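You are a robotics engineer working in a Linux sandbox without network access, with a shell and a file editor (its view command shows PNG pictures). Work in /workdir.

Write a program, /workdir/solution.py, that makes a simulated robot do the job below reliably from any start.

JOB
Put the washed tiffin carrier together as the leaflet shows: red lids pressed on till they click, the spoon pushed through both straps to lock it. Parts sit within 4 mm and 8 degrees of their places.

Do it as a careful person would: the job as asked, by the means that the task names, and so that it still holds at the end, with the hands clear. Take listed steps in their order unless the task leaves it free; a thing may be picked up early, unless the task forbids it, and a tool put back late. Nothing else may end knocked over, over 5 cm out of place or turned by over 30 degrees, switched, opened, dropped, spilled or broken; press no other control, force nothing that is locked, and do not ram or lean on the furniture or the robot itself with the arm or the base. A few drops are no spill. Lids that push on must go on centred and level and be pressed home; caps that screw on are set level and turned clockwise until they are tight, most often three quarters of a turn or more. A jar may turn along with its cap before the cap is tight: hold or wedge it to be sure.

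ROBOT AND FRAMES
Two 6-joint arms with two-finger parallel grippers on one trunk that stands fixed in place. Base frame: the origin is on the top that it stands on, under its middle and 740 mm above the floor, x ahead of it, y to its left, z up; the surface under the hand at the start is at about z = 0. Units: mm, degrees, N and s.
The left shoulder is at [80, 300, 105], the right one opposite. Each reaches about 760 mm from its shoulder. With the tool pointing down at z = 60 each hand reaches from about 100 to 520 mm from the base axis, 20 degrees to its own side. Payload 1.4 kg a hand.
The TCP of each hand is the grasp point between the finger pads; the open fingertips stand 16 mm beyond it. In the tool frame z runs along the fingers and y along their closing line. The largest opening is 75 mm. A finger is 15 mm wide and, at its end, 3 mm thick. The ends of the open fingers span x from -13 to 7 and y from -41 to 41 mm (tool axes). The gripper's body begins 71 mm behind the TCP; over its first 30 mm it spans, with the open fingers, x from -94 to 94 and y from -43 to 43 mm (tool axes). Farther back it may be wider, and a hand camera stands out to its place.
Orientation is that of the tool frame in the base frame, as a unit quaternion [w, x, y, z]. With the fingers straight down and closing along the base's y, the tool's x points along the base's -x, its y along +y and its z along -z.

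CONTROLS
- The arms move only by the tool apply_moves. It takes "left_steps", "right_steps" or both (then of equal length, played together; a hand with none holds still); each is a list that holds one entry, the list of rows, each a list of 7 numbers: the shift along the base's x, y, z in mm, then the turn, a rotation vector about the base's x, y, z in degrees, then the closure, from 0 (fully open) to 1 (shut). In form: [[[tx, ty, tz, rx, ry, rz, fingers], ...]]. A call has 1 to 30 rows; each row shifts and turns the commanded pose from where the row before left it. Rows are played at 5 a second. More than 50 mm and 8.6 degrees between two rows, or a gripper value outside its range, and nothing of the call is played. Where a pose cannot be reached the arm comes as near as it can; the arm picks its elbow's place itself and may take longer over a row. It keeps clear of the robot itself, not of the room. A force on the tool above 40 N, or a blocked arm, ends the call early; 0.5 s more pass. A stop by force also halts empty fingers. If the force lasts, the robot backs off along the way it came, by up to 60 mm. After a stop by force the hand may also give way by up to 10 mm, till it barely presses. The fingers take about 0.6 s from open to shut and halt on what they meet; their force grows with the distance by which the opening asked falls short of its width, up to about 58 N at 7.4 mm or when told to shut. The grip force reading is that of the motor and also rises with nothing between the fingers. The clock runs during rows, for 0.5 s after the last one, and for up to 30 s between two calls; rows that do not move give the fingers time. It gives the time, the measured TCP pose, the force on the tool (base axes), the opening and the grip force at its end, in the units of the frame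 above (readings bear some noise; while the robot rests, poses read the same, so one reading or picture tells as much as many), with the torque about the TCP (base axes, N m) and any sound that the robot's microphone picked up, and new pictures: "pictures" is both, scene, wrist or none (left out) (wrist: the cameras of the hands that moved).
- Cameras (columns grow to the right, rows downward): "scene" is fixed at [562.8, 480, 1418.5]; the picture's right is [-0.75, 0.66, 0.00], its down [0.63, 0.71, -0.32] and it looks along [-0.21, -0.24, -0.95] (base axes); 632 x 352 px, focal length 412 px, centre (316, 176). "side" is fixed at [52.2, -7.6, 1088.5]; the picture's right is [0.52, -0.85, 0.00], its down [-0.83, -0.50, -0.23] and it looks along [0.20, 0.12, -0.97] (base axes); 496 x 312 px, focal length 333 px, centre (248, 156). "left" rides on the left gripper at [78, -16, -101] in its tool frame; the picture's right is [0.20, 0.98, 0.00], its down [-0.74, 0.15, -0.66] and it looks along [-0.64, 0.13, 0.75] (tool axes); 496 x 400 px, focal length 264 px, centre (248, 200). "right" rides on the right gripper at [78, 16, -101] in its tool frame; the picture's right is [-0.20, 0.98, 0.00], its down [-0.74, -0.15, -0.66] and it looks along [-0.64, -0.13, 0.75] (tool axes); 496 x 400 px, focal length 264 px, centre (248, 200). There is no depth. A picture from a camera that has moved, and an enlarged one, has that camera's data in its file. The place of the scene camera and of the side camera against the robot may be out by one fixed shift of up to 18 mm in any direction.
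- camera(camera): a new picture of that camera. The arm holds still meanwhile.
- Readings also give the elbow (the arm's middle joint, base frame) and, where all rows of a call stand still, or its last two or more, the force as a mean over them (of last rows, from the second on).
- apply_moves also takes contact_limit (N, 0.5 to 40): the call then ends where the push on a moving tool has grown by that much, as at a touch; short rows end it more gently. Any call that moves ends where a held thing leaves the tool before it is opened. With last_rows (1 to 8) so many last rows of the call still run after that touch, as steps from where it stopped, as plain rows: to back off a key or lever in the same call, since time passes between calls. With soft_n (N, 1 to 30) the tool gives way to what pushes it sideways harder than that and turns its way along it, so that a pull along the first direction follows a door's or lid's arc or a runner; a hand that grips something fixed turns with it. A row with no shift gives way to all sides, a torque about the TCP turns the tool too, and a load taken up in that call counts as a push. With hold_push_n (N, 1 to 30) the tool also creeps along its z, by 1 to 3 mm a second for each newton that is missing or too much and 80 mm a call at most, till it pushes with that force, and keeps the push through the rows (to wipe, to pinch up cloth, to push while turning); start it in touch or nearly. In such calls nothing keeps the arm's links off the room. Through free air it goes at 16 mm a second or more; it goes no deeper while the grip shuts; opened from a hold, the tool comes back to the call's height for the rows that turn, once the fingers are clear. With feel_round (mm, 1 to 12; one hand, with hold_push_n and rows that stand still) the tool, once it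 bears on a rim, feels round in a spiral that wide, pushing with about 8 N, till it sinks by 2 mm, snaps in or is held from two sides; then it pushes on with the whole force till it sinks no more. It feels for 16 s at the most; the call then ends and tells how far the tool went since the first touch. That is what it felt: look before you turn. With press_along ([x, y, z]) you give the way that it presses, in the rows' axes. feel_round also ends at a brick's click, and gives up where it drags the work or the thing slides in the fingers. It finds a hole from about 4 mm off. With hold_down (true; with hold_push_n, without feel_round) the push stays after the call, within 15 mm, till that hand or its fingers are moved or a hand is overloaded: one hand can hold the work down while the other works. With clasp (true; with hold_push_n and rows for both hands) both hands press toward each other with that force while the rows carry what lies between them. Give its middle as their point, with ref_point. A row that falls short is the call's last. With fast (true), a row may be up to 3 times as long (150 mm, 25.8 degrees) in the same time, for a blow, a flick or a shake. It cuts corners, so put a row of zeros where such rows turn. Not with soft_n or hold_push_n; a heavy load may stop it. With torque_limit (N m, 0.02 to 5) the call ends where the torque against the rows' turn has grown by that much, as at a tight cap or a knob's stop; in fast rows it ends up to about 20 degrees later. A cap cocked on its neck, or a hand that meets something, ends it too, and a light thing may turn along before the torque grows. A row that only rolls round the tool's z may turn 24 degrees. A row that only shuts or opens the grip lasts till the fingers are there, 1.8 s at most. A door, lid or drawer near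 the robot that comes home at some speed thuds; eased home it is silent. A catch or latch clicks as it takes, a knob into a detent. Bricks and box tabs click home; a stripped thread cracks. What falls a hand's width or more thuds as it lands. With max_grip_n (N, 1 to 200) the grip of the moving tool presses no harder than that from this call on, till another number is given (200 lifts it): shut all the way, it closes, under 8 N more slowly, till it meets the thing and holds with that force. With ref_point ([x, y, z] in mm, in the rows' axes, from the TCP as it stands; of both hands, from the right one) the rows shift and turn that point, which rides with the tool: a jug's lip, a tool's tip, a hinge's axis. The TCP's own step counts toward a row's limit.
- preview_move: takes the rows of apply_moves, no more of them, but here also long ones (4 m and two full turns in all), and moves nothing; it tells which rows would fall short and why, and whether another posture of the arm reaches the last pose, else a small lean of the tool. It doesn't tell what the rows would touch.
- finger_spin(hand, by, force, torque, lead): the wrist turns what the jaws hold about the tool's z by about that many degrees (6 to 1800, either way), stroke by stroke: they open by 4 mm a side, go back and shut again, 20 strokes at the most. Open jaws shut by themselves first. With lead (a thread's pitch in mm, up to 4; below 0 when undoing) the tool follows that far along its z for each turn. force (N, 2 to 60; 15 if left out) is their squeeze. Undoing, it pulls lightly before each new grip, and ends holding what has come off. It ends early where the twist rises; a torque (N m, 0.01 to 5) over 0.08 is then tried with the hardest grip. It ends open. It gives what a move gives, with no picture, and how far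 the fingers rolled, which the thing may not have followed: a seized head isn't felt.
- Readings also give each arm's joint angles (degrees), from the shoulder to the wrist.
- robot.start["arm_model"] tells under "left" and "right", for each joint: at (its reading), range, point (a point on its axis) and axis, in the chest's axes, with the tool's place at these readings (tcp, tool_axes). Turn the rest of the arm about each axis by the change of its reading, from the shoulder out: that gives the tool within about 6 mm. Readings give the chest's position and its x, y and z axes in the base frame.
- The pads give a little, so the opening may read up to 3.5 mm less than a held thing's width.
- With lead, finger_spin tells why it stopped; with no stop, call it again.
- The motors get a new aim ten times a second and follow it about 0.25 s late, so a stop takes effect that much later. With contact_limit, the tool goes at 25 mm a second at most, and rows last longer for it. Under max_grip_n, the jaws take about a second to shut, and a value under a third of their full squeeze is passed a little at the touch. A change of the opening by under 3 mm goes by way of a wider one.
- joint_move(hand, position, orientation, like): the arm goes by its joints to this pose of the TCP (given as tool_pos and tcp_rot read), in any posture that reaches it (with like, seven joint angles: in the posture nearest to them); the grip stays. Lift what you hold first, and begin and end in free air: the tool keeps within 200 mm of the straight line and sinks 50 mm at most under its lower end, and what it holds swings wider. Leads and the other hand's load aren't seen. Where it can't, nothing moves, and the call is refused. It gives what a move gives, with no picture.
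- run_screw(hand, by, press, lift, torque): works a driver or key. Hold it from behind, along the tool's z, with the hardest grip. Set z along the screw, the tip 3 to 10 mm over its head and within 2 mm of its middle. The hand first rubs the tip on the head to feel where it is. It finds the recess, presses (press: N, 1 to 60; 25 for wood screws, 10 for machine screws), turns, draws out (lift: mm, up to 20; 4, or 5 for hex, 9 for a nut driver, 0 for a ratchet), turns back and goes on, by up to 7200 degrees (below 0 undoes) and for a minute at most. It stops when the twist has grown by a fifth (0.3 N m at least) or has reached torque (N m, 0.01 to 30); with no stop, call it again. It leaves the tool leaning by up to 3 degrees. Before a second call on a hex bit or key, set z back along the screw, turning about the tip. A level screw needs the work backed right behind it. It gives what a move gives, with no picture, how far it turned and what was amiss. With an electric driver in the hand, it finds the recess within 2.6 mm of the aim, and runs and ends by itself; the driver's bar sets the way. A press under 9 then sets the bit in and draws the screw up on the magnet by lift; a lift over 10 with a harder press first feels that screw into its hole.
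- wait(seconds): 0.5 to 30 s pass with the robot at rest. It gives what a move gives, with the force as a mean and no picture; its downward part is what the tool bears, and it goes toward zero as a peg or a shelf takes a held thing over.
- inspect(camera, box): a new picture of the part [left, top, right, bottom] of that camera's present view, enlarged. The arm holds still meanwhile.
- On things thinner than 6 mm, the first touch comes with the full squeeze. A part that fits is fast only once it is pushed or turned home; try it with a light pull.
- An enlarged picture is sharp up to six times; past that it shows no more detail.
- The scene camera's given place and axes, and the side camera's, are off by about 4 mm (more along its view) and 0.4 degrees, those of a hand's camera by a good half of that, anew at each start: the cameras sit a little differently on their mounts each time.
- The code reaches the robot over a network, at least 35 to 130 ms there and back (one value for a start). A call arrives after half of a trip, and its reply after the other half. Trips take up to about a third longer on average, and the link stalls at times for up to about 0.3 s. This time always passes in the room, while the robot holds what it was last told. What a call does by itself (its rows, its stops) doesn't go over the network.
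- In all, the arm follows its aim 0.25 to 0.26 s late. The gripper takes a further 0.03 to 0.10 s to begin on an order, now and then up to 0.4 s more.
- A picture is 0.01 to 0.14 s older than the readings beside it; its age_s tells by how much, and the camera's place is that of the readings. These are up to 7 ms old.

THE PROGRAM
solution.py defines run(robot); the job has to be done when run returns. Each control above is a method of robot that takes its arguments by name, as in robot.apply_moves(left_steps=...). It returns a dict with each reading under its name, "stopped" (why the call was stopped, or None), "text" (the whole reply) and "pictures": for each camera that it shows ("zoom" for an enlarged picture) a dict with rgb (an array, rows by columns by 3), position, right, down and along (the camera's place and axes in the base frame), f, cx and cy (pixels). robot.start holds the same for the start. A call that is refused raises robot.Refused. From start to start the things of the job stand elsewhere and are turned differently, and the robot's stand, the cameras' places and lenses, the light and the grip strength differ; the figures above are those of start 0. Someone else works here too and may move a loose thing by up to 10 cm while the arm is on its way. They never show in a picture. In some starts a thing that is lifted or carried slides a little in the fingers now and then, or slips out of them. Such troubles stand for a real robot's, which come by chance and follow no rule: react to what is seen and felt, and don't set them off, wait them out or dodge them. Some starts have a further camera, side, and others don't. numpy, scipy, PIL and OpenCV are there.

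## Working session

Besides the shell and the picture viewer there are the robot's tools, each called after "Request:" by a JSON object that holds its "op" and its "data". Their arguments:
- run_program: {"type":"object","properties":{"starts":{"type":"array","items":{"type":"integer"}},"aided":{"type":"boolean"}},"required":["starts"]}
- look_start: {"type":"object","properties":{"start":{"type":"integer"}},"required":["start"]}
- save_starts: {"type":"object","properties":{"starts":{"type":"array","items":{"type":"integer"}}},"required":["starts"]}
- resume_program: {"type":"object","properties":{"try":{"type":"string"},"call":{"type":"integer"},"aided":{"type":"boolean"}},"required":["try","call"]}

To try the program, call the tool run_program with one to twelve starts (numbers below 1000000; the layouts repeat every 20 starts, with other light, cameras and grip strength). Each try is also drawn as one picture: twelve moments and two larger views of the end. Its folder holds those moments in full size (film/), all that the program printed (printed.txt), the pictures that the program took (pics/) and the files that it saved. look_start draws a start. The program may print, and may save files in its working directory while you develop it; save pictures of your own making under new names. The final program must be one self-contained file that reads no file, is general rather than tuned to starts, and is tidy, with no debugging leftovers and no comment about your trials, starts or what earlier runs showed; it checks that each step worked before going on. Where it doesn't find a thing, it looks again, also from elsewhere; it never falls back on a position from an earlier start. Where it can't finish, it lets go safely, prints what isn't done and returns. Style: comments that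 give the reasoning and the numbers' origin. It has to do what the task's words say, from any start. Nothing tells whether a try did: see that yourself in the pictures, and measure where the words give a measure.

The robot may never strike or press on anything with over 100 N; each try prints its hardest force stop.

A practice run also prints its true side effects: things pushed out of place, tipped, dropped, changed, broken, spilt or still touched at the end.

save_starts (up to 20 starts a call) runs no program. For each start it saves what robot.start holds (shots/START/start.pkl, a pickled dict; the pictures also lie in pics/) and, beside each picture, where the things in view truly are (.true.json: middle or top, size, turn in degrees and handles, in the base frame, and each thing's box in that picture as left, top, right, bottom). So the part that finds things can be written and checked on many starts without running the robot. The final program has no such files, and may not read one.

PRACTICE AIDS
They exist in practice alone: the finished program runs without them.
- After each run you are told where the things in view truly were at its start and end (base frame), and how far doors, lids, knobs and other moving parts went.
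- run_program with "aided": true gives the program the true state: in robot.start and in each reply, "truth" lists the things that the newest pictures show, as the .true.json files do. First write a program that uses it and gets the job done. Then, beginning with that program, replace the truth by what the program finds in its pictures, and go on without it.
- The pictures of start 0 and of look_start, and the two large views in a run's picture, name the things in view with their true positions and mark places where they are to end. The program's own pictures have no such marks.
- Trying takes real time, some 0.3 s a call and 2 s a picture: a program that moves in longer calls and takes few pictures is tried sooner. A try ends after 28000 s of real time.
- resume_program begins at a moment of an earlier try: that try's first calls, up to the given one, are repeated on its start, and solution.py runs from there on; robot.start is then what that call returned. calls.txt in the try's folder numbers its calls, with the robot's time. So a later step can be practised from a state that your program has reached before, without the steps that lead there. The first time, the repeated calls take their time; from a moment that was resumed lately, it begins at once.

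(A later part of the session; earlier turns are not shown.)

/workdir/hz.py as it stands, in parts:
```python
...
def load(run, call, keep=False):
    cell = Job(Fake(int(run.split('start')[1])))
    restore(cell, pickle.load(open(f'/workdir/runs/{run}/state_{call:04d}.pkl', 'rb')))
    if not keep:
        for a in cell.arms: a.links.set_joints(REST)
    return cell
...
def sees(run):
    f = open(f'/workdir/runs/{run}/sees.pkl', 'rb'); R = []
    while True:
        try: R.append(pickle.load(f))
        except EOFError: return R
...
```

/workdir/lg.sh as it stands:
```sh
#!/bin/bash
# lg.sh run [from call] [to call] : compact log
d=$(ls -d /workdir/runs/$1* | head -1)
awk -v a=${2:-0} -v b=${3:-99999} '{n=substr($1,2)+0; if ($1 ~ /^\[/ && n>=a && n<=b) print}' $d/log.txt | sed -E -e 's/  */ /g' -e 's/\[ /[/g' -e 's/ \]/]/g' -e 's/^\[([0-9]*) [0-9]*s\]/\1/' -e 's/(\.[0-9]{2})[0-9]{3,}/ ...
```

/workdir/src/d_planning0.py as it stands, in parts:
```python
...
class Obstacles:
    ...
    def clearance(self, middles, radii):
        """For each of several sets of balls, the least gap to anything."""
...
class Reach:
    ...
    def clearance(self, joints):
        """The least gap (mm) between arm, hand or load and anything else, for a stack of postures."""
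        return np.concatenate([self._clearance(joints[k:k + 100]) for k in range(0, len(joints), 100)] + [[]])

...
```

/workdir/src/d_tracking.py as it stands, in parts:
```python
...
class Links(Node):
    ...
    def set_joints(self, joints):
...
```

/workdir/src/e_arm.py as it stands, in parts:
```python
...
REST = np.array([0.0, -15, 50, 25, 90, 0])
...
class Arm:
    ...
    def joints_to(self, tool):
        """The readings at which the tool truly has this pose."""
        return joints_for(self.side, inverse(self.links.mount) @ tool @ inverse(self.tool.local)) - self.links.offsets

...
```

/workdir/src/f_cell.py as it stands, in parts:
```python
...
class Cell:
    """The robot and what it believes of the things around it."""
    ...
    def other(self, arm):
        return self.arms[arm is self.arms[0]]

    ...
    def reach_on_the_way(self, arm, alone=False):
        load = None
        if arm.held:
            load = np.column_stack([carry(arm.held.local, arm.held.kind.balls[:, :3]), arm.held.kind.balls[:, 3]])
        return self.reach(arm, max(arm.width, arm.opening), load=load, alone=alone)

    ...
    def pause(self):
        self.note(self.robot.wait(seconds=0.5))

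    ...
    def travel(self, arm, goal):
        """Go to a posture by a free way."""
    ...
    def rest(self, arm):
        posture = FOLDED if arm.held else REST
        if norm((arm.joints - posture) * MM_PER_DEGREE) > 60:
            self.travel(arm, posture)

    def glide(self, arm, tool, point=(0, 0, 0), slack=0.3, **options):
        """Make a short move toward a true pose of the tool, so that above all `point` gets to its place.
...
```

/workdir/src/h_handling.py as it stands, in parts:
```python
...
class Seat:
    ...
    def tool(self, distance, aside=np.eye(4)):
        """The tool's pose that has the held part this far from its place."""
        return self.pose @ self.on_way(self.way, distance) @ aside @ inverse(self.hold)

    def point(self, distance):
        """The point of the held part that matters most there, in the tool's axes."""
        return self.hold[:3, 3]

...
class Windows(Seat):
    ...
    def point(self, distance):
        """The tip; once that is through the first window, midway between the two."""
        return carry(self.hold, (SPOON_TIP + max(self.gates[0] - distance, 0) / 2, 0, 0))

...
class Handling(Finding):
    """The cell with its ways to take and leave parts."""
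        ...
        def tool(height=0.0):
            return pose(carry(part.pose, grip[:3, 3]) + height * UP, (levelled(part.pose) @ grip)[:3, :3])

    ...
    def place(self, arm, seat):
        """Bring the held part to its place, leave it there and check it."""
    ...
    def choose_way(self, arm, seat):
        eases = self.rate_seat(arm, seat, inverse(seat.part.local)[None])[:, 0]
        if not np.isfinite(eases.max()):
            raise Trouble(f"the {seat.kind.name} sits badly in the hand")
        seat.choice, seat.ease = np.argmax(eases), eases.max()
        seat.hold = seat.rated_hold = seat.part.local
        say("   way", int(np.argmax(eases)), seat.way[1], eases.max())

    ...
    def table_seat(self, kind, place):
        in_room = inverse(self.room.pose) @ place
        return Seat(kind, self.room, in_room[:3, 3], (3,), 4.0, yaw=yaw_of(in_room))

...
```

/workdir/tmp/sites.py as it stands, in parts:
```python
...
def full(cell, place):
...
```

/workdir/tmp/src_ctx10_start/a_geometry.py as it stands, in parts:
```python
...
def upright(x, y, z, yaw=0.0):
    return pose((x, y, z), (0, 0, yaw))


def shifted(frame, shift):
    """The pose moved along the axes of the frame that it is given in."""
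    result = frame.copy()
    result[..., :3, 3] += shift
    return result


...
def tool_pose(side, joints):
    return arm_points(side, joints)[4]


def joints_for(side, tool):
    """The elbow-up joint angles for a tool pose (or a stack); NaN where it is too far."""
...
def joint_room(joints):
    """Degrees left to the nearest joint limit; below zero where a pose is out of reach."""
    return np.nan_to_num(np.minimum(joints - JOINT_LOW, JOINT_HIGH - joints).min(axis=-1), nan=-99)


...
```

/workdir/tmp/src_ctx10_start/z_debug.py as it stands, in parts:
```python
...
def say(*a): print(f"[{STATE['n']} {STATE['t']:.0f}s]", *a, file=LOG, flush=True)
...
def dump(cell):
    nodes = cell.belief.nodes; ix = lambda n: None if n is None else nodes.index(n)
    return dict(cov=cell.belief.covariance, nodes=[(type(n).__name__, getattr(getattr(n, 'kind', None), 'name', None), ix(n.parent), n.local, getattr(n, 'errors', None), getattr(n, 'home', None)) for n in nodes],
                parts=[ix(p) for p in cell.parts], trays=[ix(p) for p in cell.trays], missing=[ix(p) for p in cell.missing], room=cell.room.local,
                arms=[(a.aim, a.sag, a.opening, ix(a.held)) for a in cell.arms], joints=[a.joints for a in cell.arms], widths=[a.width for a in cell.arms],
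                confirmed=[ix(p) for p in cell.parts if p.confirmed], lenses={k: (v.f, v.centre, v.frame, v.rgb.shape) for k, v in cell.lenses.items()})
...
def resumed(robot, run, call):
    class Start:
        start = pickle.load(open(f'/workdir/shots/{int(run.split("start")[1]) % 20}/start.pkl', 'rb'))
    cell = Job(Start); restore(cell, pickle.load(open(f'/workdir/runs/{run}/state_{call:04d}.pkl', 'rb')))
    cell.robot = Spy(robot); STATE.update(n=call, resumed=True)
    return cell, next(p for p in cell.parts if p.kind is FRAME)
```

```bash
cd /workdir && W=150 ./lg.sh 027_start52 440 500; echo; W=150 ./lg.sh 027_start41 378 425
```

```text
440 see 440 long divider: OK 0.94/1/191 [0.5 -0.6 -0.8 0. -0. -0.2] sd [1.5 0.8 1.6]
441 glide r z=57.1 miss [0.7 0.3 0.7] 0.2 F [8. 2. 1.] 
442 glide r z=42.3 miss [-1.4 -0.9 -1.7] 0.6 F [-0. -1. 2.] 
443 glide r z=39.3 miss [-1.6 -0.2 -2.3] 0.3 F [-2. -0. 2.] 
444 glide r z=39.3 miss [-0.7 -0.2 -1.] 0.2 F [-7. -1. -1.] 
446 glide r z=70.9 miss [-2.1 -0.2 -2.6] 0.5 F [-4. -1. -3.] 
447 glide r z=100.9 miss [-1.3 0.3 -0.6] 0.4 F [-8. -2. -3.] 
447 width 2.0
447 PLACE right long divider
449 see 449 long divider: OK 0.95/7/117 [1.4 0.8 -1. 1.4 -1.3 0.4] sd [2. 0.6 1.4]
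449 way 0 0 12.0
453 see 453 long divider: OK 0.92/6/115 [0.4 -0.4 -0.6 -0.5 -0.3 0.] sd [0.9 0.2 1.1]
454 glide r z=60.0 miss [2.9 3.4 6.7] 0.6 F [0. -3. -2.] 
455 glide r z=60.0 miss [1.6 -1.6 2.7] 1.2 F [-1. -6. -2.] 
456 glide r z=60.0 miss [0.8 1.7 3.2] 0.4 F [0. -3. -2.] 
457 glide r z=60.0 miss [0.8 2.5 3.9] 0.4 F [-0. 2. 1.] 
458 glide r z=60.0 miss [1.2 2.9 4.9] 0.6 F [-0. -6. -2.] 
459 glide r z=60.0 miss [1.2 2.8 5.8] 0.7 F [-0. -6. -2.] 
460 glide r z=42.0 miss [0.9 3.3 6.8] 0.9 F [-0. 1. 0.] 
461 glide r z=24.0 miss [0.2 0.5 3.9] 0.6 F [-1. -3. 1.] 
462 glide r z=6.0 miss [-0.5 2.2 2.3] 0.8 F [0. 2. 7.] 
464 see 464 long divider: OK 0.91/3/115 [0.3 -0.3 -0.5 -0.2 -0. -0.] sd [0.8 0.2 1.]
465 glide r z=6.0 miss [-0.3 1.5 2.2] 0.7 F [0. -5. -3.] 
466 glide r z=4.0 miss [0.1 1.2 0.8] 0.5 F [0. 5. 6.] 
467 glide r z=2.0 miss [0.3 0.8 -0.1] 0.2 F [-0. 2. 8.] 
468 glide r z=0.0 miss [0.9 0.9 -1.3] 0.2 F [0. -2. 10.] 
469 glide r z=-2.0 miss [-0.4 1.7 -2.6] 0.3 F [-2. -4. 16.] 
474 glide r z=65.4 miss [0.9 0.4 5.] 1.4 F [1. 0. -3.] 
475 glide r z=95.4 miss [3.2 1.1 5.4] 0.8 F [0. -1. -2.] 
477 see 477 long divider: OK 0.58/3/209 0.68/1/186 [-2.3 3.8 2. -2.5 -4.1 -0.3] sd [2.9 3. 1.5]
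477 after True [1.74 4.02 4.9 0.18]
477 fetch long divider left lack 0.0 seat [-0.19 -2.56] [128.11 103.02 1.74] tilt 9.99 [-31.56 0. 34.97]
477 PICK left long divider
482 see 482 long divider: NO 0.76/73/164 0.77/68/166 [-3.3 -0.9 4.1 4.2 0.7 -0.] sd [4.3 1.9 3.8]
482 TROUBLE the long divider isn't where it was
484 glide l z=116.3 miss [0.1 -0.3 -3.7] 0.7 F [0. 2. -2.] 
485 glide l z=136.3 miss [1. -1.4 -1.7] 0.8 F [0. 2. -2.] 
489 found long divider [133. 71. -0.] 0 0.59
489 fetch long divider right lack 2.36 seat [-0.19 -2.56] [132.61 71.25 -0.] tilt 15.99 [-20.48 0. 35.31]
489 move long divider right 0.0 [130. 100. 0.] 0.0 0
489 PICK right long divider
493 see 493 long divider: NO 0.56/17/181 0.61/37/139 [1.7 0.8 -1. -1.2 -0.2 -0.9] sd [2.1 2. 1.4]
493 TROUBLE the long divider isn't where it was
495 glide r z=124.5 miss [4.4 -1.1 -7.3] 0.7 F [0. -5. -3.] 
496 glide r z=144.5 miss [2.3 -1.6 -2.9] 0.5 F [-0. -6. -3.] 
500 found long divider [124. 71. -0.] 0 0.59
500 fetch long divider left lack 1.18 seat [-0.19 -2.56] [123.94 71.26 -0.] tilt 6.99 [31.1 -0. 34.73]
500 PICK left long divider

378 glide r z=70.7 miss [-1.6 -1.3 0.6] 0.6 F [-0. -0. -2.] 
379 glide r z=100.7 miss [-0.8 0.5 -2.2] 0.9 F [-8. -1. -3.] 
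379 width 1.8
379 PLACE right long divider
381 see 381 long divider: OK 0.97/1/110 [0.4 -0.3 -0.7 -0.1 -0.3 0.] sd [2. 0.6 1.4]
381 way 0 0 12.0
384 see 384 long divider: OK 0.98/0/110 [0.3 -0. -0.1 0. -0.2 -0.] sd [1. 0.2 1.1]
385 glide r z=64.0 miss [4.4 -0.5 5.9] 0.9 F [3. 2. 0.] 
386 glide r z=64.0 miss [0.5 -1.9 0.6] 1.0 F [-5. -5. -4.] 
387 glide r z=64.0 miss [1.5 0.2 1.4] 0.6 F [-6. -5. -2.] 
388 glide r z=46.0 miss [3.4 2.8 6.6] 1.0 F [4. 3. 2.] 
389 glide r z=28.0 miss [4.9 2.9 6.7] 1.2 F [6. 5. 2.] 
390 glide r z=10.0 miss [4.6 2.7 4.6] 1.3 F [1. 1. 1.] 
392 see 392 long divider: OK 0.97/0/110 [0.2 -0. -0.2 0. -0. 0.] sd [0.8 0.2 1.]
393 glide r z=10.0 miss [3.9 2.4 4.6] 1.0 F [2. 2. 0.] 
394 glide r z=10.0 miss [3.9 2.4 4.7] 1.0 F [2. 2. 0.] 
395 glide r z=10.0 miss [3.8 2.4 4.5] 1.0 F [-2. -1. -1.] 
396 glide r z=10.0 miss [3.2 3.1 4.2] 1.1 F [-1. -2. -1.] 
397 glide r z=10.0 miss [3.2 3. 4.2] 1.1 F [-2. -2. -2.] 
398 glide r z=10.0 miss [3.2 2.9 4.1] 1.1 F [-2. -2. -2.] 
399 glide r z=20.4 miss [3.1 1.6 6.8] 0.6 F [2. 1. -1.] 
400 glide r z=34.9 miss [1.3 1.7 5.9] 0.5 F [-4. -3. -2.] 
401 glide r z=49.5 miss [1.9 1.7 4.2] 0.4 F [-8. -5. -2.] 
402 glide r z=64.0 miss [2.5 2.1 5.7] 0.4 F [-7. -6. -3.] 
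402 TROUBLE the right hand doesn't get to where it is sent
403 glide r z=116.1 miss [1.9 1.6 7.9] 0.7 F [-8. -5. -3.] 
404 glide r z=136.1 miss [1.7 1.2 8.2] 0.7 F [-6. -6. -4.] 
404 PLACE right long divider
406 see 406 long divider: OK 0.98/0/111 [0. -0. -0.1 -0. -0. -0.] sd [0.7 0.2 0.9]
406 TROUBLE the long divider sits badly in the hand
407 glide r z=132.8 miss [4.9 4.2 11.8] 1.7 F [7. 6. 4.] 
407 PLACE right long divider
409 see 409 long divider: OK 0.97/0/110 [0. -0. -0.1 0. -0. -0.] sd [0.6 0.1 0.9]
409 way 0 0 12.0
412 see 412 long divider: OK 0.97/0/111 [0. -0. -0.1 0. -0. -0.] sd [0.6 0.1 0.8]
413 glide r z=64.0 miss [5.1 2.6 5.3] 0.6 F [6. 5. 1.] 
414 glide r z=64.0 miss [0.5 -1.5 0.] 1.1 F [-7. -5. -2.] 
415 glide r z=64.0 miss [2.3 1.5 2.6] 0.7 F [-8. -6. -4.] 
416 glide r z=64.0 miss [4.5 1.3 6.5] 0.8 F [-6. -6. -3.] 
417 glide r z=64.0 miss [3.4 2.8 6.8] 1.0 F [-4. -4. -2.] 
418 glide r z=64.0 miss [4. 2.1 6.9] 1.0 F [-4. -4. -2.] 
419 glide r z=46.0 miss [5.1 3.9 10.5] 1.7 F [6. 5. 1.] 
420 glide r z=28.0 miss [4.7 1.9 7.2] 1.4 F [1. 2. 1.] 
421 glide r z=10.0 miss [5. 2.1 5.5] 1.3 F [3. 3. 7.] 
423 see 423 long divider: OK 0.94/0/111 [0.1 0. -0.1 0. -0. -0.] sd [0.6 0.1 0.8]
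424 glide r z=10.0 miss [3.5 2.6 5.1] 1.2 F [4. 4. 3.] 
425 glide r z=10.0 miss [2.6 2.1 4.1] 1.1 F [-4. -3. -1.] 
```

```bash
cd /workdir && sed -n 95,161p src/a_geometry.py
```

```text
def arm_foot(side):
    """The point of joint 1's axis at the shoulder's height."""
    return np.array([60.0, 300.0 * side, 105.0])


def arm_points(side, joints):
    """Shoulder, elbow, joint 4, wrist centre and the tool's pose for joint angles (or a stack)."""
    q = np.radians(np.moveaxis(np.asarray(joints, float), -1, 0))[..., None]
    out = np.cos(q[0]) * [1, 0, 0] + np.sin(-side * q[0]) * [0, 1, 0]
    across = np.cross(UP, out)

    def pitched(angle):
        return np.sin(angle) * out + np.cos(angle) * UP

    link, swing, roll = pitched(q[1] + q[2] + q[3]), side * (q[4] - np.pi / 2), -side * q[5]
    shoulder = arm_foot(side) + SHOULDER_OFFSET * out
    elbow = shoulder + UPPER_ARM * pitched(q[1])
    knuckle = elbow + FOREARM * pitched(q[1] + q[2] - np.radians(ELBOW_STRAIGHT))
    wrist = knuckle + WRIST_LINK * link
    z = np.cos(swing) * link + np.sin(swing) * across
    unrolled = np.cross(across, link)
    x = np.cos(roll) * unrolled + np.sin(roll) * np.cross(z, unrolled)
    tool = np.zeros(z.shape[:-1] + (4, 4))
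    tool[..., :3, :3] = np.stack([x, np.cross(z, x), z], axis=-1)
    tool[..., :3, 3] = wrist + tool[..., :3, :3] @ TCP_FROM_WRIST
    tool[..., 3, 3] = 1
    return shoulder, elbow, knuckle, wrist, tool


def tool_pose(side, joints):
    return arm_points(side, joints)[4]


def joints_for(side, tool):
    """The elbow-up joint angles for a tool pose (or a stack); NaN where it is too far."""
    wrist = tool[..., :3, 3] - tool[..., :3, :3] @ TCP_FROM_WRIST - arm_foot(side)
    out = unit(wrist * [1, 1, 0])
    across = np.cross(UP, out)
    x, z = tool[..., :3, 0], tool[..., :3, 2]
    swing = np.arcsin(np.clip((z * across).sum(-1), -1, 1))
    pitch = np.arctan2((z * out).sum(-1), z[..., 2]) % (2 * np.pi)
    reach = (wrist * out).sum(-1) - SHOULDER_OFFSET - WRIST_LINK * np.sin(pitch)
    rise = wrist[..., 2] - WRIST_LINK * np.cos(pitch)
    cosine = (reach ** 2 + rise ** 2 - UPPER_ARM ** 2 - FOREARM ** 2) / (2 * UPPER_ARM * FOREARM)
    bend = np.where(np.abs(cosine) <= 1, np.arccos(np.clip(cosine, -1, 1)), np.nan)
    q2 = np.arctan2(reach, rise) - np.arctan2(FOREARM * np.sin(bend), UPPER_ARM + FOREARM * np.cos(bend))
    q3 = bend + np.radians(ELBOW_STRAIGHT)
    unrolled = np.cross(across, np.sin(pitch)[..., None] * out + np.cos(pitch)[..., None] * UP)
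    roll = np.arctan2((x * np.cross(z, unrolled)).sum(-1), (x * unrolled).sum(-1))
    heading = np.arctan2(out[..., 1], out[..., 0])
    return np.degrees(np.stack([-side * heading, q2, q3, pitch - q2 - q3, np.pi / 2 + side * swing, -side * roll], -1))


def joint_room(joints):
    """Degrees left to the nearest joint limit; below zero where a pose is out of reach."""
    return np.nan_to_num(np.minimum(joints - JOINT_LOW, JOINT_HIGH - joints).min(axis=-1), nan=-99)


def hand_turn(heading, tilt):
    """The tool's pose at the origin with a level closing line.

    `heading` is the compass direction from the camera to the fingers; a positive `tilt` points the
    fingers that way, which lowers the camera.
    """
    return pose(turn=rotation((0, 0, heading)) @ rotation((0, 180 - tilt, 0)))
```

```bash
cd /workdir && cat mkres.sh build.sh; cat e9.py; grep -n "JOINT_LOW\b" src/a_geometry.py | head -3; W=150 ./lg.sh 027_start56 985 1040
```

```text
#!/bin/bash
# mkres.sh RUN CALL ['code'] : build solution.py that does a full run, or resumes from that saved state when time_s > 1
cat > /workdir/er.py <<EOF
def run(robot):
    try:
        if robot.start['time_s'] > 1:
            cell, frame = resumed(robot, '$1', $2); cell.pause(); ${3:-cell.assemble(frame)}
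        else:
            cell = Job(Spy(robot)); cell.assemble(cell.prepare())
        print('DONE')
    except Exception: say(traceback.format_exc()); print(traceback.format_exc()[-200:]); cell.give_up()
EOF
/workdir/build.sh er.py
#!/bin/bash
# build.sh [experiment.py] : development build; build.sh final : the final program
cd /workdir
if [ "$1" = final ]; then cat src/[a-y]_*.py > solution.py; else cat src/[a-z]_*.py $1 > solution.py; fi
python3 -m py_compile solution.py && wc -l solution.py
_run = run
def run(robot):
    try: _run(Spy(robot))
    except Exception: say(traceback.format_exc()); print(traceback.format_exc()[-300:])
92:JOINT_LOW = np.array([-148, -88, ELBOW_STRAIGHT + 8, -88, 2, -118.0])
152:    return np.nan_to_num(np.minimum(joints - JOINT_LOW, JOINT_HIGH - joints).min(axis=-1), nan=-99)
986 see 986 handle: OK 0.83/0/240 0.83/0/240 [0.4 -0.4 0.4 -0.5 0.4 -0.] sd [2.1 1.8 1.2]
986 way 0 0 12.0
989 see 989 knobbed lid: OK 0.82/1/246 0.82/1/244 [-0.7 -0. 0.2 0.2 0.3 0.] sd [1. 1.1 0.9]
989 see 989 frame: OK 0.82/8/207 [-0.6 1.4 -0.3 -0.1 0.1 0.2] sd [0.9 0.8 0.5]
989 way 0 0 12.0
992 see 992 handle: OK 0.76/1/240 0.76/0/242 [-0.2 0. -0. 0. 0.1 -0.1] sd [0.7 0.2 0.4]
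992 see 992 knobbed lid: OK 0.96/3/46 [1.2 0.8 0. 0.1 -0.1 0.] sd [1. 0.9 0.7]
993 glide r z=198.0 miss [1.1 -5. -4.] 1.0 F [4. 4. 4.] 
994 glide r z=198.0 miss [0.1 -2.7 -1.7] 0.6 F [4. 3. 3.] 
995 glide r z=198.0 miss [-0.3 -3.2 -2.1] 0.7 F [-1. -1. -3.] 
996 glide r z=198.0 miss [-0.3 -2.5 -2.8] 0.6 F [3. 3. 3.] 
997 glide r z=198.0 miss [-0.3 -2.6 -4.1] 1.1 F [4. 2. 4.] 
998 glide r z=198.0 miss [-0.3 -1.1 -1.6] 0.6 F [4. 4. 3.] 
999 glide r z=187.0 miss [-0.3 -2.8 -4.8] 1.1 F [5. 3. 4.] 
1001 see 1001 handle: OK 0.71/1/240 0.74/0/240 [-0.1 0.1 -0. 0.1 0.1 -0.] sd [0.6 0.1 0.3]
1001 see 1001 knobbed lid: OK 1.00/6/72 [-0.4 -0.5 0.2 0.5 -0.1 0.] sd [0.9 0.8 0.7]
1002 glide r z=187.0 miss [-1.2 -2. -3.] 0.7 F [-1. 0. -3.] 
1003 glide r z=187.0 miss [-1.8 -2.5 -4.7] 0.9 F [-2. -1. -4.] 
1004 glide r z=187.0 miss [-2.2 -2. -4.9] 0.8 F [-0. 1. -2.] 
1005 glide r z=187.0 miss [-2.3 -2. -4.9] 0.8 F [-0. 1. -3.] 
1006 glide r z=187.0 miss [-2.1 -2.2 -5.] 0.9 F [-0. 1. -2.] 
1007 glide r z=187.0 miss [-2.6 -2.5 -6.4] 1.1 F [-3. -1. -4.] 
1008 glide r z=198.0 miss [-3.9 -3.9 -6.4] 1.6 F [-4. -3. -5.] 
1008 TROUBLE the right hand doesn't get to where it is sent
1009 glide r z=278.6 miss [-2.2 -1.1 -7.9] 1.5 F [-3. -2. -6.] 
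1010 glide r z=298.6 miss [-2.4 -2.8 -8.8] 2.1 F [-3. -3. -6.] 
1010 PLACE right handle
1012 see 1012 handle: OK 0.79/0/240 0.80/0/240 [-0.1 -0. -0. 0. 0. -0.] sd [0.5 0.1 0.3]
1012 way 0 0 12.0
1015 see 1015 knobbed lid: OK 0.81/1/248 0.80/1/244 [-0.2 0.7 0.2 0.2 0.1 -0.1] sd [0.8 1. 0.9]
1015 see 1015 frame: OK 0.86/2/220 [-0.3 -0. -0.2 -0.1 0.1 -0.] sd [0.8 0.6 0.4]
1015 way 0 0 12.0
1018 see 1018 handle: OK 0.79/0/240 0.79/0/240 [0.1 -0. 0. -0. -0.1 -0.] sd [0.5 0.1 0.3]
1018 see 1018 knobbed lid: OK 0.96/0/48 [-0.1 -0.2 -0.2 -0. 0. -0.] sd [0.9 0.9 0.7]
1019 glide r z=198.0 miss [1.1 -4.9 -4.] 1.2 F [5. 2. 4.] 
1020 glide r z=198.0 miss [-0.3 -3.8 -2.7] 0.8 F [6. 3. 4.] 
1021 glide r z=198.0 miss [-0.1 -0.7 -0.4] 0.6 F [4. 4. 4.] 
1022 glide r z=187.0 miss [1.3 -0.9 -1.2] 0.4 F [4. 3. 4.] 
1024 see 1024 handle: OK 0.75/0/240 0.75/0/242 [0. 0. -0.1 0. 0. 0.] sd [0.4 0.1 0.3]
1024 see 1024 knobbed lid: OK 0.99/2/62 [0.7 0.4 -0.1 -0.1 -0.1 -0.] sd [0.7 0.7 0.7]
1025 glide r z=187.0 miss [-1.1 -1.9 -3.2] 0.7 F [-3. -3. -4.] 
1026 glide r z=187.0 miss [-0.1 -1.7 -1.3] 0.6 F [4. 3. 4.] 
1027 glide r z=187.0 miss [-0.4 -1.7 -1.3] 0.6 F [-2. -1. -4.] 
1028 glide r z=187.0 miss [0.3 -0.3 -1.9] 0.5 F [4. 3. 3.] 
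1029 glide r z=187.0 miss [-0.8 -1.9 -3.1] 0.8 F [-5. -4. -5.] 
1030 glide r z=187.0 miss [-0.9 -2.5 -3.6] 0.9 F [-4. -3. -5.] 
1031 glide r z=185.1 miss [-0.4 -1.7 -4.1] 0.6 F [1. 1. 3.] 
1032 glide r z=183.3 miss [-1.3 -1.2 -3.6] 0.4 F [1. 1. 2.] 
1033 glide r z=181.4 miss [-2.9 -2.3 -3.6] 0.6 F [0. 1. -1.] 
1034 glide r z=179.5 miss [-3.3 -2.4 -5.7] 1.3 F [4. 3. 5.] 
1035 glide r z=169.0 miss [-4.2 -5.3 -12.8] 3.0 F [-0. -1. 14.] 
1037 see 1037 handle: OK 0.50/17/243 0.77/1/250 [-2.8 1.5 0.2 1.9 3.2 -0.1] sd [0.4 0.1 0.2]
1037 see 1037 knobbed lid: OK 0.97/6/83 [0.3 -1. -1.6 -0.1 -0. 0.] sd [0.9 0.9 0.8]
1037 slid [0.46 0.21 0.12 1.39 -3.15 -1.29]
1038 glide r z=169.0 miss [-4.6 -7.4 -13.2] 3.1 F [-2. -4. 16.] 
1039 glide r z=169.0 miss [-4.9 -8.6 -12.7] 3.1 F [-2. -5. 18.] 
1040 glide r z=169.0 miss [-5.6 -9.7 -12.8] 3.1 F [-3. -5. 13.] 
```

```bash
cd /workdir && cat > e10.py <<'EOF'
_play = Cell.play
def play(self, arm, postures, **o):
    before = tool_pose(arm.side, arm.aim); m0 = tool_pose(arm.side, arm.joints)
    r = _play(self, arm, postures, **o)
    a, m = tool_pose(arm.side, arm.aim), tool_pose(arm.side, arm.joints)
    say('      play', len(postures), 'step', (a[:3,3]-before[:3,3]).round(1), 'moved', (m[:3,3]-m0[:3,3]).round(1), 'aim-read', (a[:3,3]-m[:3,3]).round(1), (arm.aim-arm.joints).round(2), 'sag', arm.sag.round(2), 'listed', (np.delete(self.last[f'{arm.name}_joint angles'], 2) - arm.joints).round(1), 'F', arm.force)
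    return r
Cell.play = play
_note = Cell.note
def note(self, reply):
    self.last = reply; _note(self, reply)
Cell.note = note
def bring_in(self, arm, seat):
    say(self.last['text'])
    def step(d):
        self.play(arm, [joints_for(arm.side, shifted(tool_pose(arm.side, arm.aim), np.array(d, float)))])
    say('zero rows')
    for _ in range(4): step((0, 0, 0))
    say('glides')
    for _ in range(8): self.glide(arm, seat.tool(seat.rise), seat.point(seat.rise), 0.5)
    say(self.last['text'])
    say('up')
    for _ in range(6): step((0, 0, 2))
    say('down')
    for _ in range(6): step((0, 0, -2))
    say('glides lower')
    for _ in range(8): self.glide(arm, seat.tool(40), seat.point(40), 0.5)
    raise KeyboardInterrupt
Handling.bring_in = bring_in
def run(robot):
    try:
        cell, frame = resumed(robot, '027_start41', 379); cell.pause()
        arm = cell.arms[1]; assert arm.held
        say('aim-read', arm.aim - arm.joints)
        cell.place(arm, cell.table_seat(arm.held.kind, upright(*PLACE)))
    except BaseException: say(traceback.format_exc()); print(traceback.format_exc()[-200:])
EOF
W=200 ./lg.sh 027_start41 340 372 | grep -E "move|fetch|PICK"; ls runs/027_start41/state_03*
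```

```text
359 fetch long divider left lack inf seat [-0.53 -inf] [496.69 -181.51 4.] tilt 0.0 [-30. 0. 34.]
359 move long divider right 0.0 [430. -20. 4.] 0.0 0
359 PICK right long divider
runs/027_start41/state_0318.pkl
runs/027_start41/state_0359.pkl
runs/027_start41/state_0379.pkl
```

```bash
cd /workdir && sed -i 's/upright(\*PLACE)/upright(430, -20, 4, 0)/' e10.py && ./build.sh e10.py
```

```text
2829 solution.py
```

Request:
{"op": "resume_program", "data": {"try": "027_start41", "call": 379, "aided": true}}

```text
start 41: the program ran to its end; ended at 520 s after 36 calls; force stops 0; side effects: tiffin long is still touched; picture: runs/028_start41/film.png
truly, at the start (base frame, mm): tiffin frame middle [350.0, 150.0, 92.0], turned -90.0 degrees; two-well tin middle [290.0, 330.0, 28.0], turned -50.0 degrees; pickle pot middle [246.0, 113.0, 15.0], turned 122.0 degrees; pickle pot middle [72.0, 89.0, 15.0], turned -161.0 degrees; two-well tin middle [290.0, 490.0, 28.0], turned -50.0 degrees; pickle pot middle [295.0, -141.0, 19.0], turned -90.0 degrees; pickle pot middle [212.0, -373.0, 15.0], turned 88.0 degrees; deep grooved tin middle [450.0, 330.0, 33.0], turned -50.0 degrees; long divider middle [495.0, -180.0, 18.0], turned -90.0 degrees; short divider middle [445.0, -180.0, 18.0], turned -90.0 degrees; flat inner lid middle [629.0, -222.0, 7.0], turned 123.0 degrees; black-knobbed lid middle [450.0, 490.0, 15.0], turned -90.0 degrees; carrying handle middle [340.0, -287.0, 32.0], turned 0.0 degrees; locking spoon middle [235.0, -90.0, 14.0], turned -90.0 degrees; pickle pot lid middle [368.0, 15.0, 9.0], turned -90.0 degrees; pickle pot lid middle [161.0, 118.0, 5.0], turned -108.0 degrees
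truly, at the end (base frame, mm): tiffin frame middle [350.0, 150.0, 92.0], turned -90.0 degrees; two-well tin middle [290.0, 330.0, 28.0], turned -50.0 degrees; pickle pot middle [321.0, 148.0, 23.0], turned -71.0 degrees; pickle pot middle [72.0, 89.0, 15.0], turned -161.0 degrees; two-well tin middle [351.0, 149.0, 28.0], turned -89.0 degrees; pickle pot middle [381.0, 149.0, 23.0], turned -83.0 degrees; deep grooved tin middle [350.0, 150.0, 76.0], turned -89.0 degrees; long divider middle [424.0, -22.0, 51.0], turned 180.0 degrees; short divider middle [445.0, -180.0, 18.0], turned -90.0 degrees; flat inner lid middle [629.0, -222.0, 7.0], turned 123.0 degrees; black-knobbed lid middle [450.0, 490.0, 15.0], turned -90.0 degrees; carrying handle middle [340.0, -287.0, 32.0], turned 0.0 degrees; locking spoon middle [235.0, -90.0, 14.0], turned -90.0 degrees; pickle pot lid middle [321.0, 148.0, 36.0], turned 24.0 degrees; pickle pot lid middle [381.0, 149.0, 36.0], turned -5.0 degrees; pickle pot lid middle [368.0, -141.0, 9.0], turned -90.0 degrees
*a, **k)
  File "solution.py", line 2407, in place
    self.bring_in(arm, seat)
    ~~~~~~~~~~~~~^^^^^^^^^^^
  File "solution.py", line 2821, in bring_in
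    raise KeyboardInterrupt
KeyboardInterrupt
```

```bash
cd /workdir; sed -E -e 's/  */ /g' -e 's/\[ /[/g' -e 's/ \]/]/g' runs/028_start41/log.txt | cut -c1-230 | grep -v glide\ r | head -120
```

```text
[380 486s] aim-read [-0.04 -0.38 0.54 -0.66 0.47 -0.17]
[380 486s] PLACE right long divider
[382 488s] see 382 long divider: OK 0.96/1/110 [0.1 -0.3 -0.7 -0.1 -0.1 -0.1] sd [2. 0.6 1.4]
[382 488s] way 0 0 12.0
[383 494s] play 27 step [-68.5 165.6 -0.6] moved [-71.6 165.1 -5.8] aim-read [4.7 -0.9 5.8] [0.04 1.6 -4.03 2.6 1.29 -0.15] sag [0. 0. 0. 0. 0. 0.] listed [-0.1 -0.2 0.3 -0.2 -0.1 -0.1] F [6.8 6.1 2.4]
[383 494s] time_s: 493.7
left_tool_pos: [334.0, 299.0, 677.1]
left_tcp_rot: [0.865, 0.002, 0.501, 0.002]
left_contact_force: [0.2, -0.1, 0.5]
left_wrist_torque: [0.09, 0.07, -0.04]
left_grip_width: 8.8
left_gripper_force: 0.0
left_joint angles: [0.5, -14.7, 0.0, 49.5, 25.4, 90.4, -0.6]
left_elbow: [12.8, 299.9, 360.0]
right_tool_pos: [423.1, -17.1, 98.8]
right_tcp_rot: [0.143, -0.003, 0.99, 0.004]
right_contact_force: [6.8, 6.1, 2.4]
right_wrist_torque: [-0.02, 0.07, 0.03]
right_grip_width: 1.8
right_gripper_force: 60.5
right_joint angles: [38.1, 39.6, 0.0, 56.3, 70.6, 99.6, 36.6]
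right_elbow: [208.0, -184.0, 308.0]
right joints allow a turn about the tool's z of: [80.0, -160.0]
chest position: [-0.0, -0.0, 104.8]
chest axes: [[1.0, 0.0, 0.0], [0.0, 1.0, 0.0], [0.0, 0.0, 1.0]]
[383 494s] zero rows
[384 494s] play 1 step [-0. -0. -0.] moved [0.2 0.1 0.1] aim-read [4.5 -1. 5.7] [0.04 1.52 -3.88 2.52 1.3 -0.14] sag [0. 0. 0. 0. 0. 0.] listed [0. -0.2 0.4 -0.3 -0.1 -0.1] F [6.8 5.2 2.2]
[385 495s] play 1 step [-0. -0. -0.] moved [0. 0.1 0.] aim-read [4.5 -1.1 5.7] [0.04 1.73 -4.23 2.83 1.32 -0.13] sag [0. 0. 0. 0. 0. 0.] listed [0. -0. 0.1 0. -0. -0.1] F [6.6 5.4 1.8]
[386 496s] play 1 step [-0. -0. 0.] moved [0. 0. 0.] aim-read [4.5 -1.1 5.7] [0.04 1.73 -4.23 2.83 1.32 -0.13] sag [0. 0. 0. 0. 0. 0.] listed [0. -0. 0.1 0. -0. -0.1] F [7. 4.4 1.2]
[387 497s] play 1 step [-0. -0. -0.] moved [-0.1 0. -0.] aim-read [4.6 -1.1 5.7] [0.03 1.75 -4.28 2.85 1.32 -0.14] sag [0. 0. 0. 0. 0. 0.] listed [0. -0. 0. 0. -0. 0.] F [7.5 3.8 1.8]
[387 497s] glides
[388 498s] play 1 step [-0.3 -2. -0.7] moved [1.8 -0.1 2.1] aim-read [2.5 -3. 2.9] [-0.03 1.83 -3.83 3.15 1.26 0.04] sag [0. 0. 0. 0. 0. 0.] listed [-0. -0.1 0.1 -0.1 0. 0.1] F [-3.2 -2.6 -2.4]
[389 498s] play 1 step [1. -0.6 1.4] moved [0.5 -0.3 2.6] aim-read [3. -3.3 1.8] [0.02 2.29 -4.38 3.48 1.57 -0.04] sag [-0.01 0.65 -1.45 1.06 0.3 0.] listed [0. -0.2 0.3 -0.3 0. 0.] F [-5.6 -4.8 -2.9]
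[390 499s] play 1 step [-0.7 -1.4 -2.1] moved [0.1 -1.3 -0.8] aim-read [2.2 -3.3 0.4] [-0.02 2.55 -4.54 3.77 1.32 0.07] sag [0. 1.23 -2. 1.83 0.61 0.] listed [-0. 0.1 -0. 0.1 -0. 0.1] F [0.1 -0.5 1.]
[391 500s] play 1 step [-1. 0.1 -3.5] moved [-1. -1.6 -3.7] aim-read [2.2 -1.7 0.6] [-0.05 2.6 -4.66 3.62 0.76 -0.09] sag [-0.01 1.68 -2. 2. 0.69 0.] listed [-0. -0. 0.1 0. 0. 0.] F [-4.5 -3.6 -0.4]
[392 501s] play 1 step [-0.1 0. -2.] moved [0. 0.3 -0.6] aim-read [2.1 -1.9 -0.8] [-0.11 2.59 -4.32 3.4 0.66 -0.05] sag [-0.01 1.96 -2. 2. 0.69 0.] listed [0.1 -0.1 0.2 -0.1 0. -0.] F [-6.8 -5.9 -3.3]
[393 502s] play 1 step [0.2 -0.2 0.2] moved [0.5 -0.7 -0.4] aim-read [1.8 -1.5 -0.2] [-0.02 2.6 -4.48 3.53 0.71 -0.] sag [-0.04 2. -2. 2. 0.69 0.] listed [0.1 0.1 0. 0. 0. 0.] F [-6.1 -5.7 -2.6]
[394 502s] play 1 step [-0.2 0.3 -0.1] moved [0. 0. 0.] aim-read [1.6 -1.2 -0.3] [0.01 2.61 -4.48 3.53 0.69 0.] sag [-0.03 2. -2. 2. 0.69 0.] listed [0.1 0.1 -0.1 0. 0. 0.] F [-6.8 -4.8 -3.1]
[395 503s] play 1 step [-0.1 0.1 0.] moved [0. 0.1 0.] aim-read [1.5 -1.2 -0.3] [0.02 2.59 -4.45 3.51 0.69 -0.01] sag [-0.02 2. -2. 2. 0.69 0.] listed [0.1 0. -0. 0. 0. 0.] F [-6. -5.2 -3.]
[395 503s] time_s: 503.2
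left_tool_pos: [333.9, 299.1, 677.2]
left_tcp_rot: [0.865, 0.001, 0.501, 0.003]
left_contact_force: [-0.3, -0.8, 1.3]
left_wrist_torque: [0.02, 0.09, 0.0]
left_grip_width: 8.8
left_gripper_force: 0.0
left_joint angles: [0.5, -14.7, 0.0, 49.5, 25.4, 90.4, -0.6]
left_elbow: [12.8, 299.9, 360.0]
right_tool_pos: [425.1, -20.5, 98.1]
right_tcp_rot: [0.142, -0.001, 0.99, -0.008]
right_contact_force: [-6.0, -5.2, -3.0]
right_wrist_torque: [0.02, -0.01, 0.03]
right_grip_width: 1.8
right_gripper_force: 59.8
right_joint angles: [38.1, 40.9, 0.0, 54.3, 72.4, 100.7, 36.8]
right_elbow: [211.8, -181.2, 305.0]
right joints allow a turn about the tool's z of: [80.0, -160.0]
chest position: [-0.0, -0.0, 104.8]
chest axes: [[1.0, 0.0, 0.0], [0.0, 1.0, 0.0], [0.0, 0.0, 1.0]]
[395 503s] up
[396 504s] play 1 step [-0. -0. 2.] moved [-0.2 1.2 1.1] aim-read [1.7 -2.4 0.6] [-0.11 2.69 -4.85 3.96 0.7 -0.01] sag [-0.01 2. -2. 2. 0.69 0.] listed [0. 0.1 -0.2 0.2 0. 0.] F [-7.6 -5.8 -3.3]
[397 505s] play 1 step [-0. -0. 2.] moved [-0.4 -0.6 2.1] aim-read [2.1 -1.8 0.5] [-0.09 2.73 -4.89 3.79 0.67 -0.11] sag [-0.01 2. -2. 2. 0.69 0.] listed [0. 0. 0.1 -0. -0. -0.1] F [-5.9 -4.9 -3.6]
[398 506s] play 1 step [-0. -0. 2.] moved [-0.1 0.4 2.3] aim-read [2.2 -2.2 0.2] [-0.13 2.93 -5.17 4.04 0.69 -0.03] sag [-0.01 2. -2. 2. 0.69 0.] listed [0. 0. -0.2 0.1 0. 0.1] F [-6.8 -5.7 -2.9]
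[399 506s] play 1 step [-0. -0. 2.] moved [0.4 -0. 1.7] aim-read [1.8 -2.2 0.5] [-0.1 2.89 -5.19 4.1 0.7 0.] sag [-0.01 2. -2. 2. 0.69 0.] listed [0. 0.1 -0.2 0.2 0. 0.1] F [-6. -6.2 -2.9]
[400 507s] play 1 step [-0. -0. 2.] moved [0.5 0.3 2.6] aim-read [1.3 -2.5 -0.1] [-0.09 2.7 -4.73 3.84 0.7 0.01] sag [-0.01 2. -2. 2. 0.69 0.] listed [0. 0.1 -0.1 0.1 0. 0.2] F [-7. -5. -2.7]
[401 508s] play 1 step [-0. -0. 2.] moved [-1.3 -0.7 0.3] aim-read [2.6 -1.8 1.6] [-0.14 2.89 -5.45 4.02 0.64 -0.17] sag [-0.01 2. -2. 2. 0.69 0.] listed [0. 0.1 -0.1 0. -0. -0.] F [-5.5 -4.1 -3.]
[401 508s] down
[402 509s] play 1 step [-0. -0. -2.] moved [-0.4 -0.5 -0.9] aim-read [3. -1.3 0.5] [-0.1 2.6 -4.67 3.29 0.7 -0.05] sag [-0.01 2. -2. 2. 0.69 0.] listed [0. -0. 0.1 -0. 0. 0.1] F [0.4 0.8 0.8]
[403 510s] play 1 step [-0. -0. -2.] moved [-1.7 -1.5 -2.9] aim-read [4.7 0.2 1.4] [-0.07 2.53 -4.71 2.81 0.71 -0.2] sag [-0.01 2. -2. 2. 0.69 0.] listed [0.1 0.1 -0.1 0. 0. -0.1] F [2.9 1.8 2.9]
[404 510s] play 1 step [-0. -0. -2.] moved [-0.1 -0.4 -3.8] aim-read [4.8 0.6 3.2] [-0.05 2.47 -5. 3.01 0.69 -0.19] sag [-0.01 2. -2. 2. 0.69 0.] listed [-0. 0.1 -0.1 0.1 0. -0.] F [5.6 4.2 1.8]
[405 511s] play 1 step [-0. -0. -2.] moved [-0.2 0.6 -2.7] aim-read [5. -0. 3.9] [-0.14 2.15 -4.6 2.76 0.66 -0.17] sag [-0.01 2. -2. 2. 0.69 0.] listed [0. -0.1 0.2 -0.2 -0. -0.] F [5.8 4.9 2.1]
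[406 512s] play 1 step [-0. -0. -2.] moved [-0.1 -0.1 -2.3] aim-read [5.1 0.1 4.2] [-0.11 2.04 -4.47 2.65 0.74 -0.16] sag [-0.01 2. -2. 2. 0.69 0.] listed [0. -0.1 0.3 -0.1 0.1 -0.] F [6.2 5.5 2.4]
[407 513s] play 1 step [-0. -0. -2.] moved [0.1 -0.5 -2.7] aim-read [5. 0.6 4.9] [-0.08 2.01 -4.57 2.71 0.65 -0.13] sag [-0.01 2. -2. 2. 0.69 0.] listed [0.1 -0.1 0.2 -0.1 -0. 0.] F [7.8 6.1 2.9]
[407 513s] glides lower
[408 514s] play 2 step [2.4 2.1 -19.] moved [0.3 1.3 -17.7] aim-read [7.1 1.4 3.6] [-0.19 1.73 -3.72 1.71 0.56 -0.2] sag [-0.01 2. -2. 2. 0.69 0.] listed [-0.1 -0.1 -0. -0. -0.1 -0.1] F [7.9 5.3 1.8]
[409 515s] play 2 step [-0.2 -1.2 0.8] moved [3.3 1.6 1.9] aim-read [3.6 -1.5 2.5] [-0.03 1.57 -3.23 2.25 0.9 -0.8] sag [-0.08 1.97 -2. 2. 0.69 0.] listed [-0. -0.1 0.2 -0.2 0. 0.] F [-3.6 -2.5 -3.2]
[410 516s] play 2 step [-0.2 0.4 1.7] moved [-1.3 -1. -1.2] aim-read [4.7 -0.1 5.4] [-0.12 1.23 -3.27 1.99 0.63 -0.27] sag [-0.05 1.83 -2. 2. 0.69 -0.12] listed [0.1 -0.1 0.1 -0.2 -0. -0.] F [0.5 0.7 -2.4]
[411 517s] play 2 step [0.2 -0. 1.4] moved [0.6 -0.2 1.2] aim-read [4.4 0.1 5.5] [-0.08 1.47 -3.74 2.46 0.68 -0.02] sag [-0.07 1.64 -2. 2. 0.69 -0.12] listed [0. -0. -0.1 0.1 -0. 0.1] F [-0.7 -0.2 -3.1]
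[412 518s] play 2 step [-1.8 -1.2 -1.3] moved [1.5 1.8 2.6] aim-read [1.1 -2.9 1.6] [-0.11 1.74 -3.38 3.08 0.64 -0.26] sag [-0.07 1.62 -2. 2. 0.69 -0.12] listed [-0.1 -0.1 0.1 -0. -0.1 0.] F [-4.5 -3.9 -1.8]
[413 518s] play 1 step [0.2 -0.2 0.3] moved [-0.6 -0.6 0.1] aim-read [1.9 -2.5 1.8] [-0.13 1.74 -3.4 2.92 0.67 -0.13] sag [-0.09 1.64 -2. 2. 0.69 -0.12] listed [-0.1 0. 0.1 -0. -0.1 0.] F [-5.7 -3.1 -2.4]
[414 519s] play 1 step [1.5 0.9 0.2] moved [1.1 -0.2 0.6] aim-read [2.3 -1.4 1.4] [0.03 1.44 -2.77 2.05 0.75 -0.89] sag [-0.1 1.67 -2. 2. 0.69 -0.12] listed [-0. -0. 0.1 -0.1 -0. 0.1] F [-6.4 -4.8 -2.6]
[415 520s] play 1 step [-0.5 0.5 0.4] moved [-2.4 -0.6 -2.5] aim-read [4.3 -0.2 4.3] [-0.04 1.56 -3.62 2.38 0.8 -0.24] sag [-0.05 1.6 -2. 2. 0.69 -0.23] listed [0.1 -0. 0. -0.1 0.1 0.] F [6.9 5.5 2.]
[415 520s] Traceback (most recent call last):
 File "solution.py", line 2828, in run
 cell.place(arm, cell.table_seat(arm.held.kind, upright(430, -20, 4, 0)))
 ~~~~~~~~~~^^^^^^^^^^^^^^^^^^^^^^^^^^^^^^^^^^^^^^^^^^^^^^^^^^^^^^^^^^^^^^
 File "solution.py", line 2754, in call
 r = plain(self, arm, *a, **k)
 File "solution.py", line 2407, in place
 self.bring_in(arm, seat)
 ~~~~~~~~~~~~~^^^^^^^^^^^
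 File "solution.py", line 2821, in bring_in
 raise KeyboardInterrupt
KeyboardInterrupt
```

```bash
cd /workdir && sed -n 80,94p src/a_geometry.py && cat > tmp/t7.py <<'EOF'
from hz import *
import sys
def test(run, call, seatf):
    cell = load(run, call, keep=True); arm = next(a for a in cell.arms if a.held)
    seat = seatf(cell, arm); seat.part = arm.held
    cell.other(arm).links.set_joints(REST)
    cell.choose_way(arm, seat)
    def play(arm, postures, **o):
        p = np.array(postures); print('offsets', arm.links.offsets, 'from', arm.joints); print(p[::3].round(1)); print('min', p.min(0), 'max', p.max(0))
    cell.play = play
    cell.travel(arm, arm.joints_to(seat.tool(seat.rise)))
test('027_start41', 379, lambda c, a: c.table_seat(a.held.kind, upright(430, -20, 4, 0)))
test('027_start52', 447, lambda c, a: c.table_seat(a.held.kind, upright(130, 100, 0, 0)))
EOF
python3 tmp/t7.py; python3 -c "
import pickle; s=pickle.load(open('shots/1/start.pkl','rb'))
for j in s['arm_model']['right']['joints'] if 'joints' in s['arm_model']['right'] else s['arm_model']['right']: print(j)"
```

```text
    return vectors / (np.linalg.norm(vectors, axis=-1, keepdims=True) + 1e-12)


def norm(vectors):
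    return np.sqrt(np.einsum("...i,...i", vectors, vectors))


SIDE = {"left": 1, "right": -1}
# The arm's measures, read off robot.start["arm_model"] (mm and degrees).
SHOULDER_OFFSET, UPPER_ARM, FOREARM, WRIST_LINK = 20.0, 264.0, 252.2, 74.0
ELBOW_STRAIGHT = 13.76  # the elbow's reading when upper arm and forearm are in line
TCP_FROM_WRIST = np.array([44.1, 0.0, 166.3])  # in the tool's axes, from where joints 5 and 6 cross
JOINT_LOW = np.array([-148, -88, ELBOW_STRAIGHT + 8, -88, 2, -118.0])
JOINT_HIGH = np.array([173, 118, 175, 88, 178, 118.0])
UP = np.array([0.0, 0.0, 1.0])
   way 0 0 12.0
offsets [-0.39  0.55  0.29 -0.37 -1.73  0.21] from [ 14.97  41.02  52.26  81.49  75.23 -74.43]
[[ 15.4  40.5  52.5  81.6  75.3 -74. ]
 [ 15.9  39.   52.1  81.7  74.4 -71.1]
 [ 16.   33.5  47.6  81.2  69.2 -56.7]
 [ 16.9  33.   46.8  80.9  69.6 -50.9]
 [ 21.9  35.6  46.7  79.9  77.2 -30. ]
 [ 26.9  38.2  46.6  78.8  84.7  -9.1]
 [ 31.9  40.7  46.5  77.8  92.3  11.8]
 [ 36.9  43.3  46.4  76.7  99.8  32.6]
 [ 38.   42.5  49.4  74.9 101.1  36.4]]
min [ 15.42  32.58  46.41  73.18  68.37 -73.96] max [ 38.25  43.73  52.81  81.79 101.19  36.65]
   way 0 0 12.0
offsets [-0.6   0.05  0.54  4.58 -1.95 -0.07] from [ 15.86  36.61  58.85  75.17  75.97 -74.05]
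[[ 16.3  37.   57.4  76.1  76.  -73.6]
 [ 17.5  36.5  55.9  77.3  73.7 -71.1]
 [ 21.7  30.5  56.1  78.4  59.5 -59.2]
 [ 25.9  24.6  56.3  79.5  45.3 -47.3]
 [ 28.   21.6  56.4  80.   38.2 -41.3]
 [ 37.4  21.1  56.2  78.7  43.9 -20.6]
 [ 48.7  20.5  56.   77.1  50.8   4.2]
 [ 60.   19.9  55.8  75.4  57.6  29. ]
 [ 69.4  19.4  55.6  74.1  63.3  49.7]
 [ 71.7  21.7  56.6  74.6  70.7  55.1]
 [ 76.3  26.3  58.7  75.7  85.4  66. ]
 [ 80.8  30.9  60.9  76.8 100.1  76.8]
 [ 83.1  33.2  61.9  77.3 107.5  82.3]
 [ 84.5  29.5  70.2  73.1 107.6  83.7]]
min [ 16.31  19.42  55.56  73.06  38.22 -73.58] max [ 84.5   37.45  70.19  80.03 107.55  83.74]
at
range
point
axis
slides
tcp
tool_axes
```

```bash
cd /workdir && ls runs/027_start41/state_00* runs/027_start44/state_00* && cat > e11.py <<'EOF'
DATA = []
_play = Cell.play
def play(self, arm, postures, **o):
    before, q0 = arm.aim, arm.joints
    r = _play(self, arm, postures, **o)
    DATA.append(dict(arm=arm.name, before=before, q0=q0, postures=np.array(postures), aim=arm.aim, q=arm.joints, F=arm.force, T=np.array(self.last[f'{arm.name}_wrist_torque']), r=r))
    pickle.dump(DATA, open('data.pkl', 'wb'))
    return r
Cell.play = play
_note = Cell.note
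def note(self, reply):
    self.last = reply; _note(self, reply)
Cell.note = note
MOST_LAG = np.full(6, 99.0)
def run(robot):
    try:
        name = '027_start41' if robot.start['truth'] and abs([t for t in robot.start['truth'] if 'frame' in t['name']][0]['centre'][1] - 150) < 20 else '027_start44'
        first = sorted(int(f[6:10]) for f in __import__('os').listdir(f'/workdir/runs/{name}') if f.startswith('state_'))[0]
        cell, frame = resumed(robot, name, first); cell.note(robot.start)
        for arm in cell.arms: arm.aim, arm.opening = arm.joints, 75
        f = open(f'/workdir/runs/{name}/sees.pkl', 'rb'); R = []
        while True:
            try: R.append(pickle.load(f))
            except EOFError: break
        rng = np.random.default_rng(1)
        for arm in cell.arms:
            cell.rest(cell.other(arm))
            Q = np.array([r['joints'][arm.name] for r in R if r['cam'] == arm.name])
            Q = Q[(cell.reach_on_the_way(arm).clearance(Q) > 26) & (joint_room(Q) > 6) & (tool_pose(arm.side, Q)[:, 2, 3] > 90)]
            for q in Q[rng.permutation(len(Q))[:22]]:
                try: cell.travel(arm, q)
                except Trouble as e: say(e); continue
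                cell.pause(); DATA[-1]['later'] = arm.joints, arm.force, np.array(cell.last[f'{arm.name}_wrist_torque'])
                for _ in range(2): cell.play(arm, [joints_for(arm.side, shifted(tool_pose(arm.side, arm.aim), rng.normal(size=3) * 2))])
    except BaseException: say(traceback.format_exc()); print(traceback.format_exc()[-200:])
EOF
./build.sh e11.py
```

```text
runs/027_start41/state_0041.pkl
runs/027_start41/state_0060.pkl
runs/027_start44/state_0058.pkl
runs/027_start44/state_0076.pkl
2828 solution.py
```

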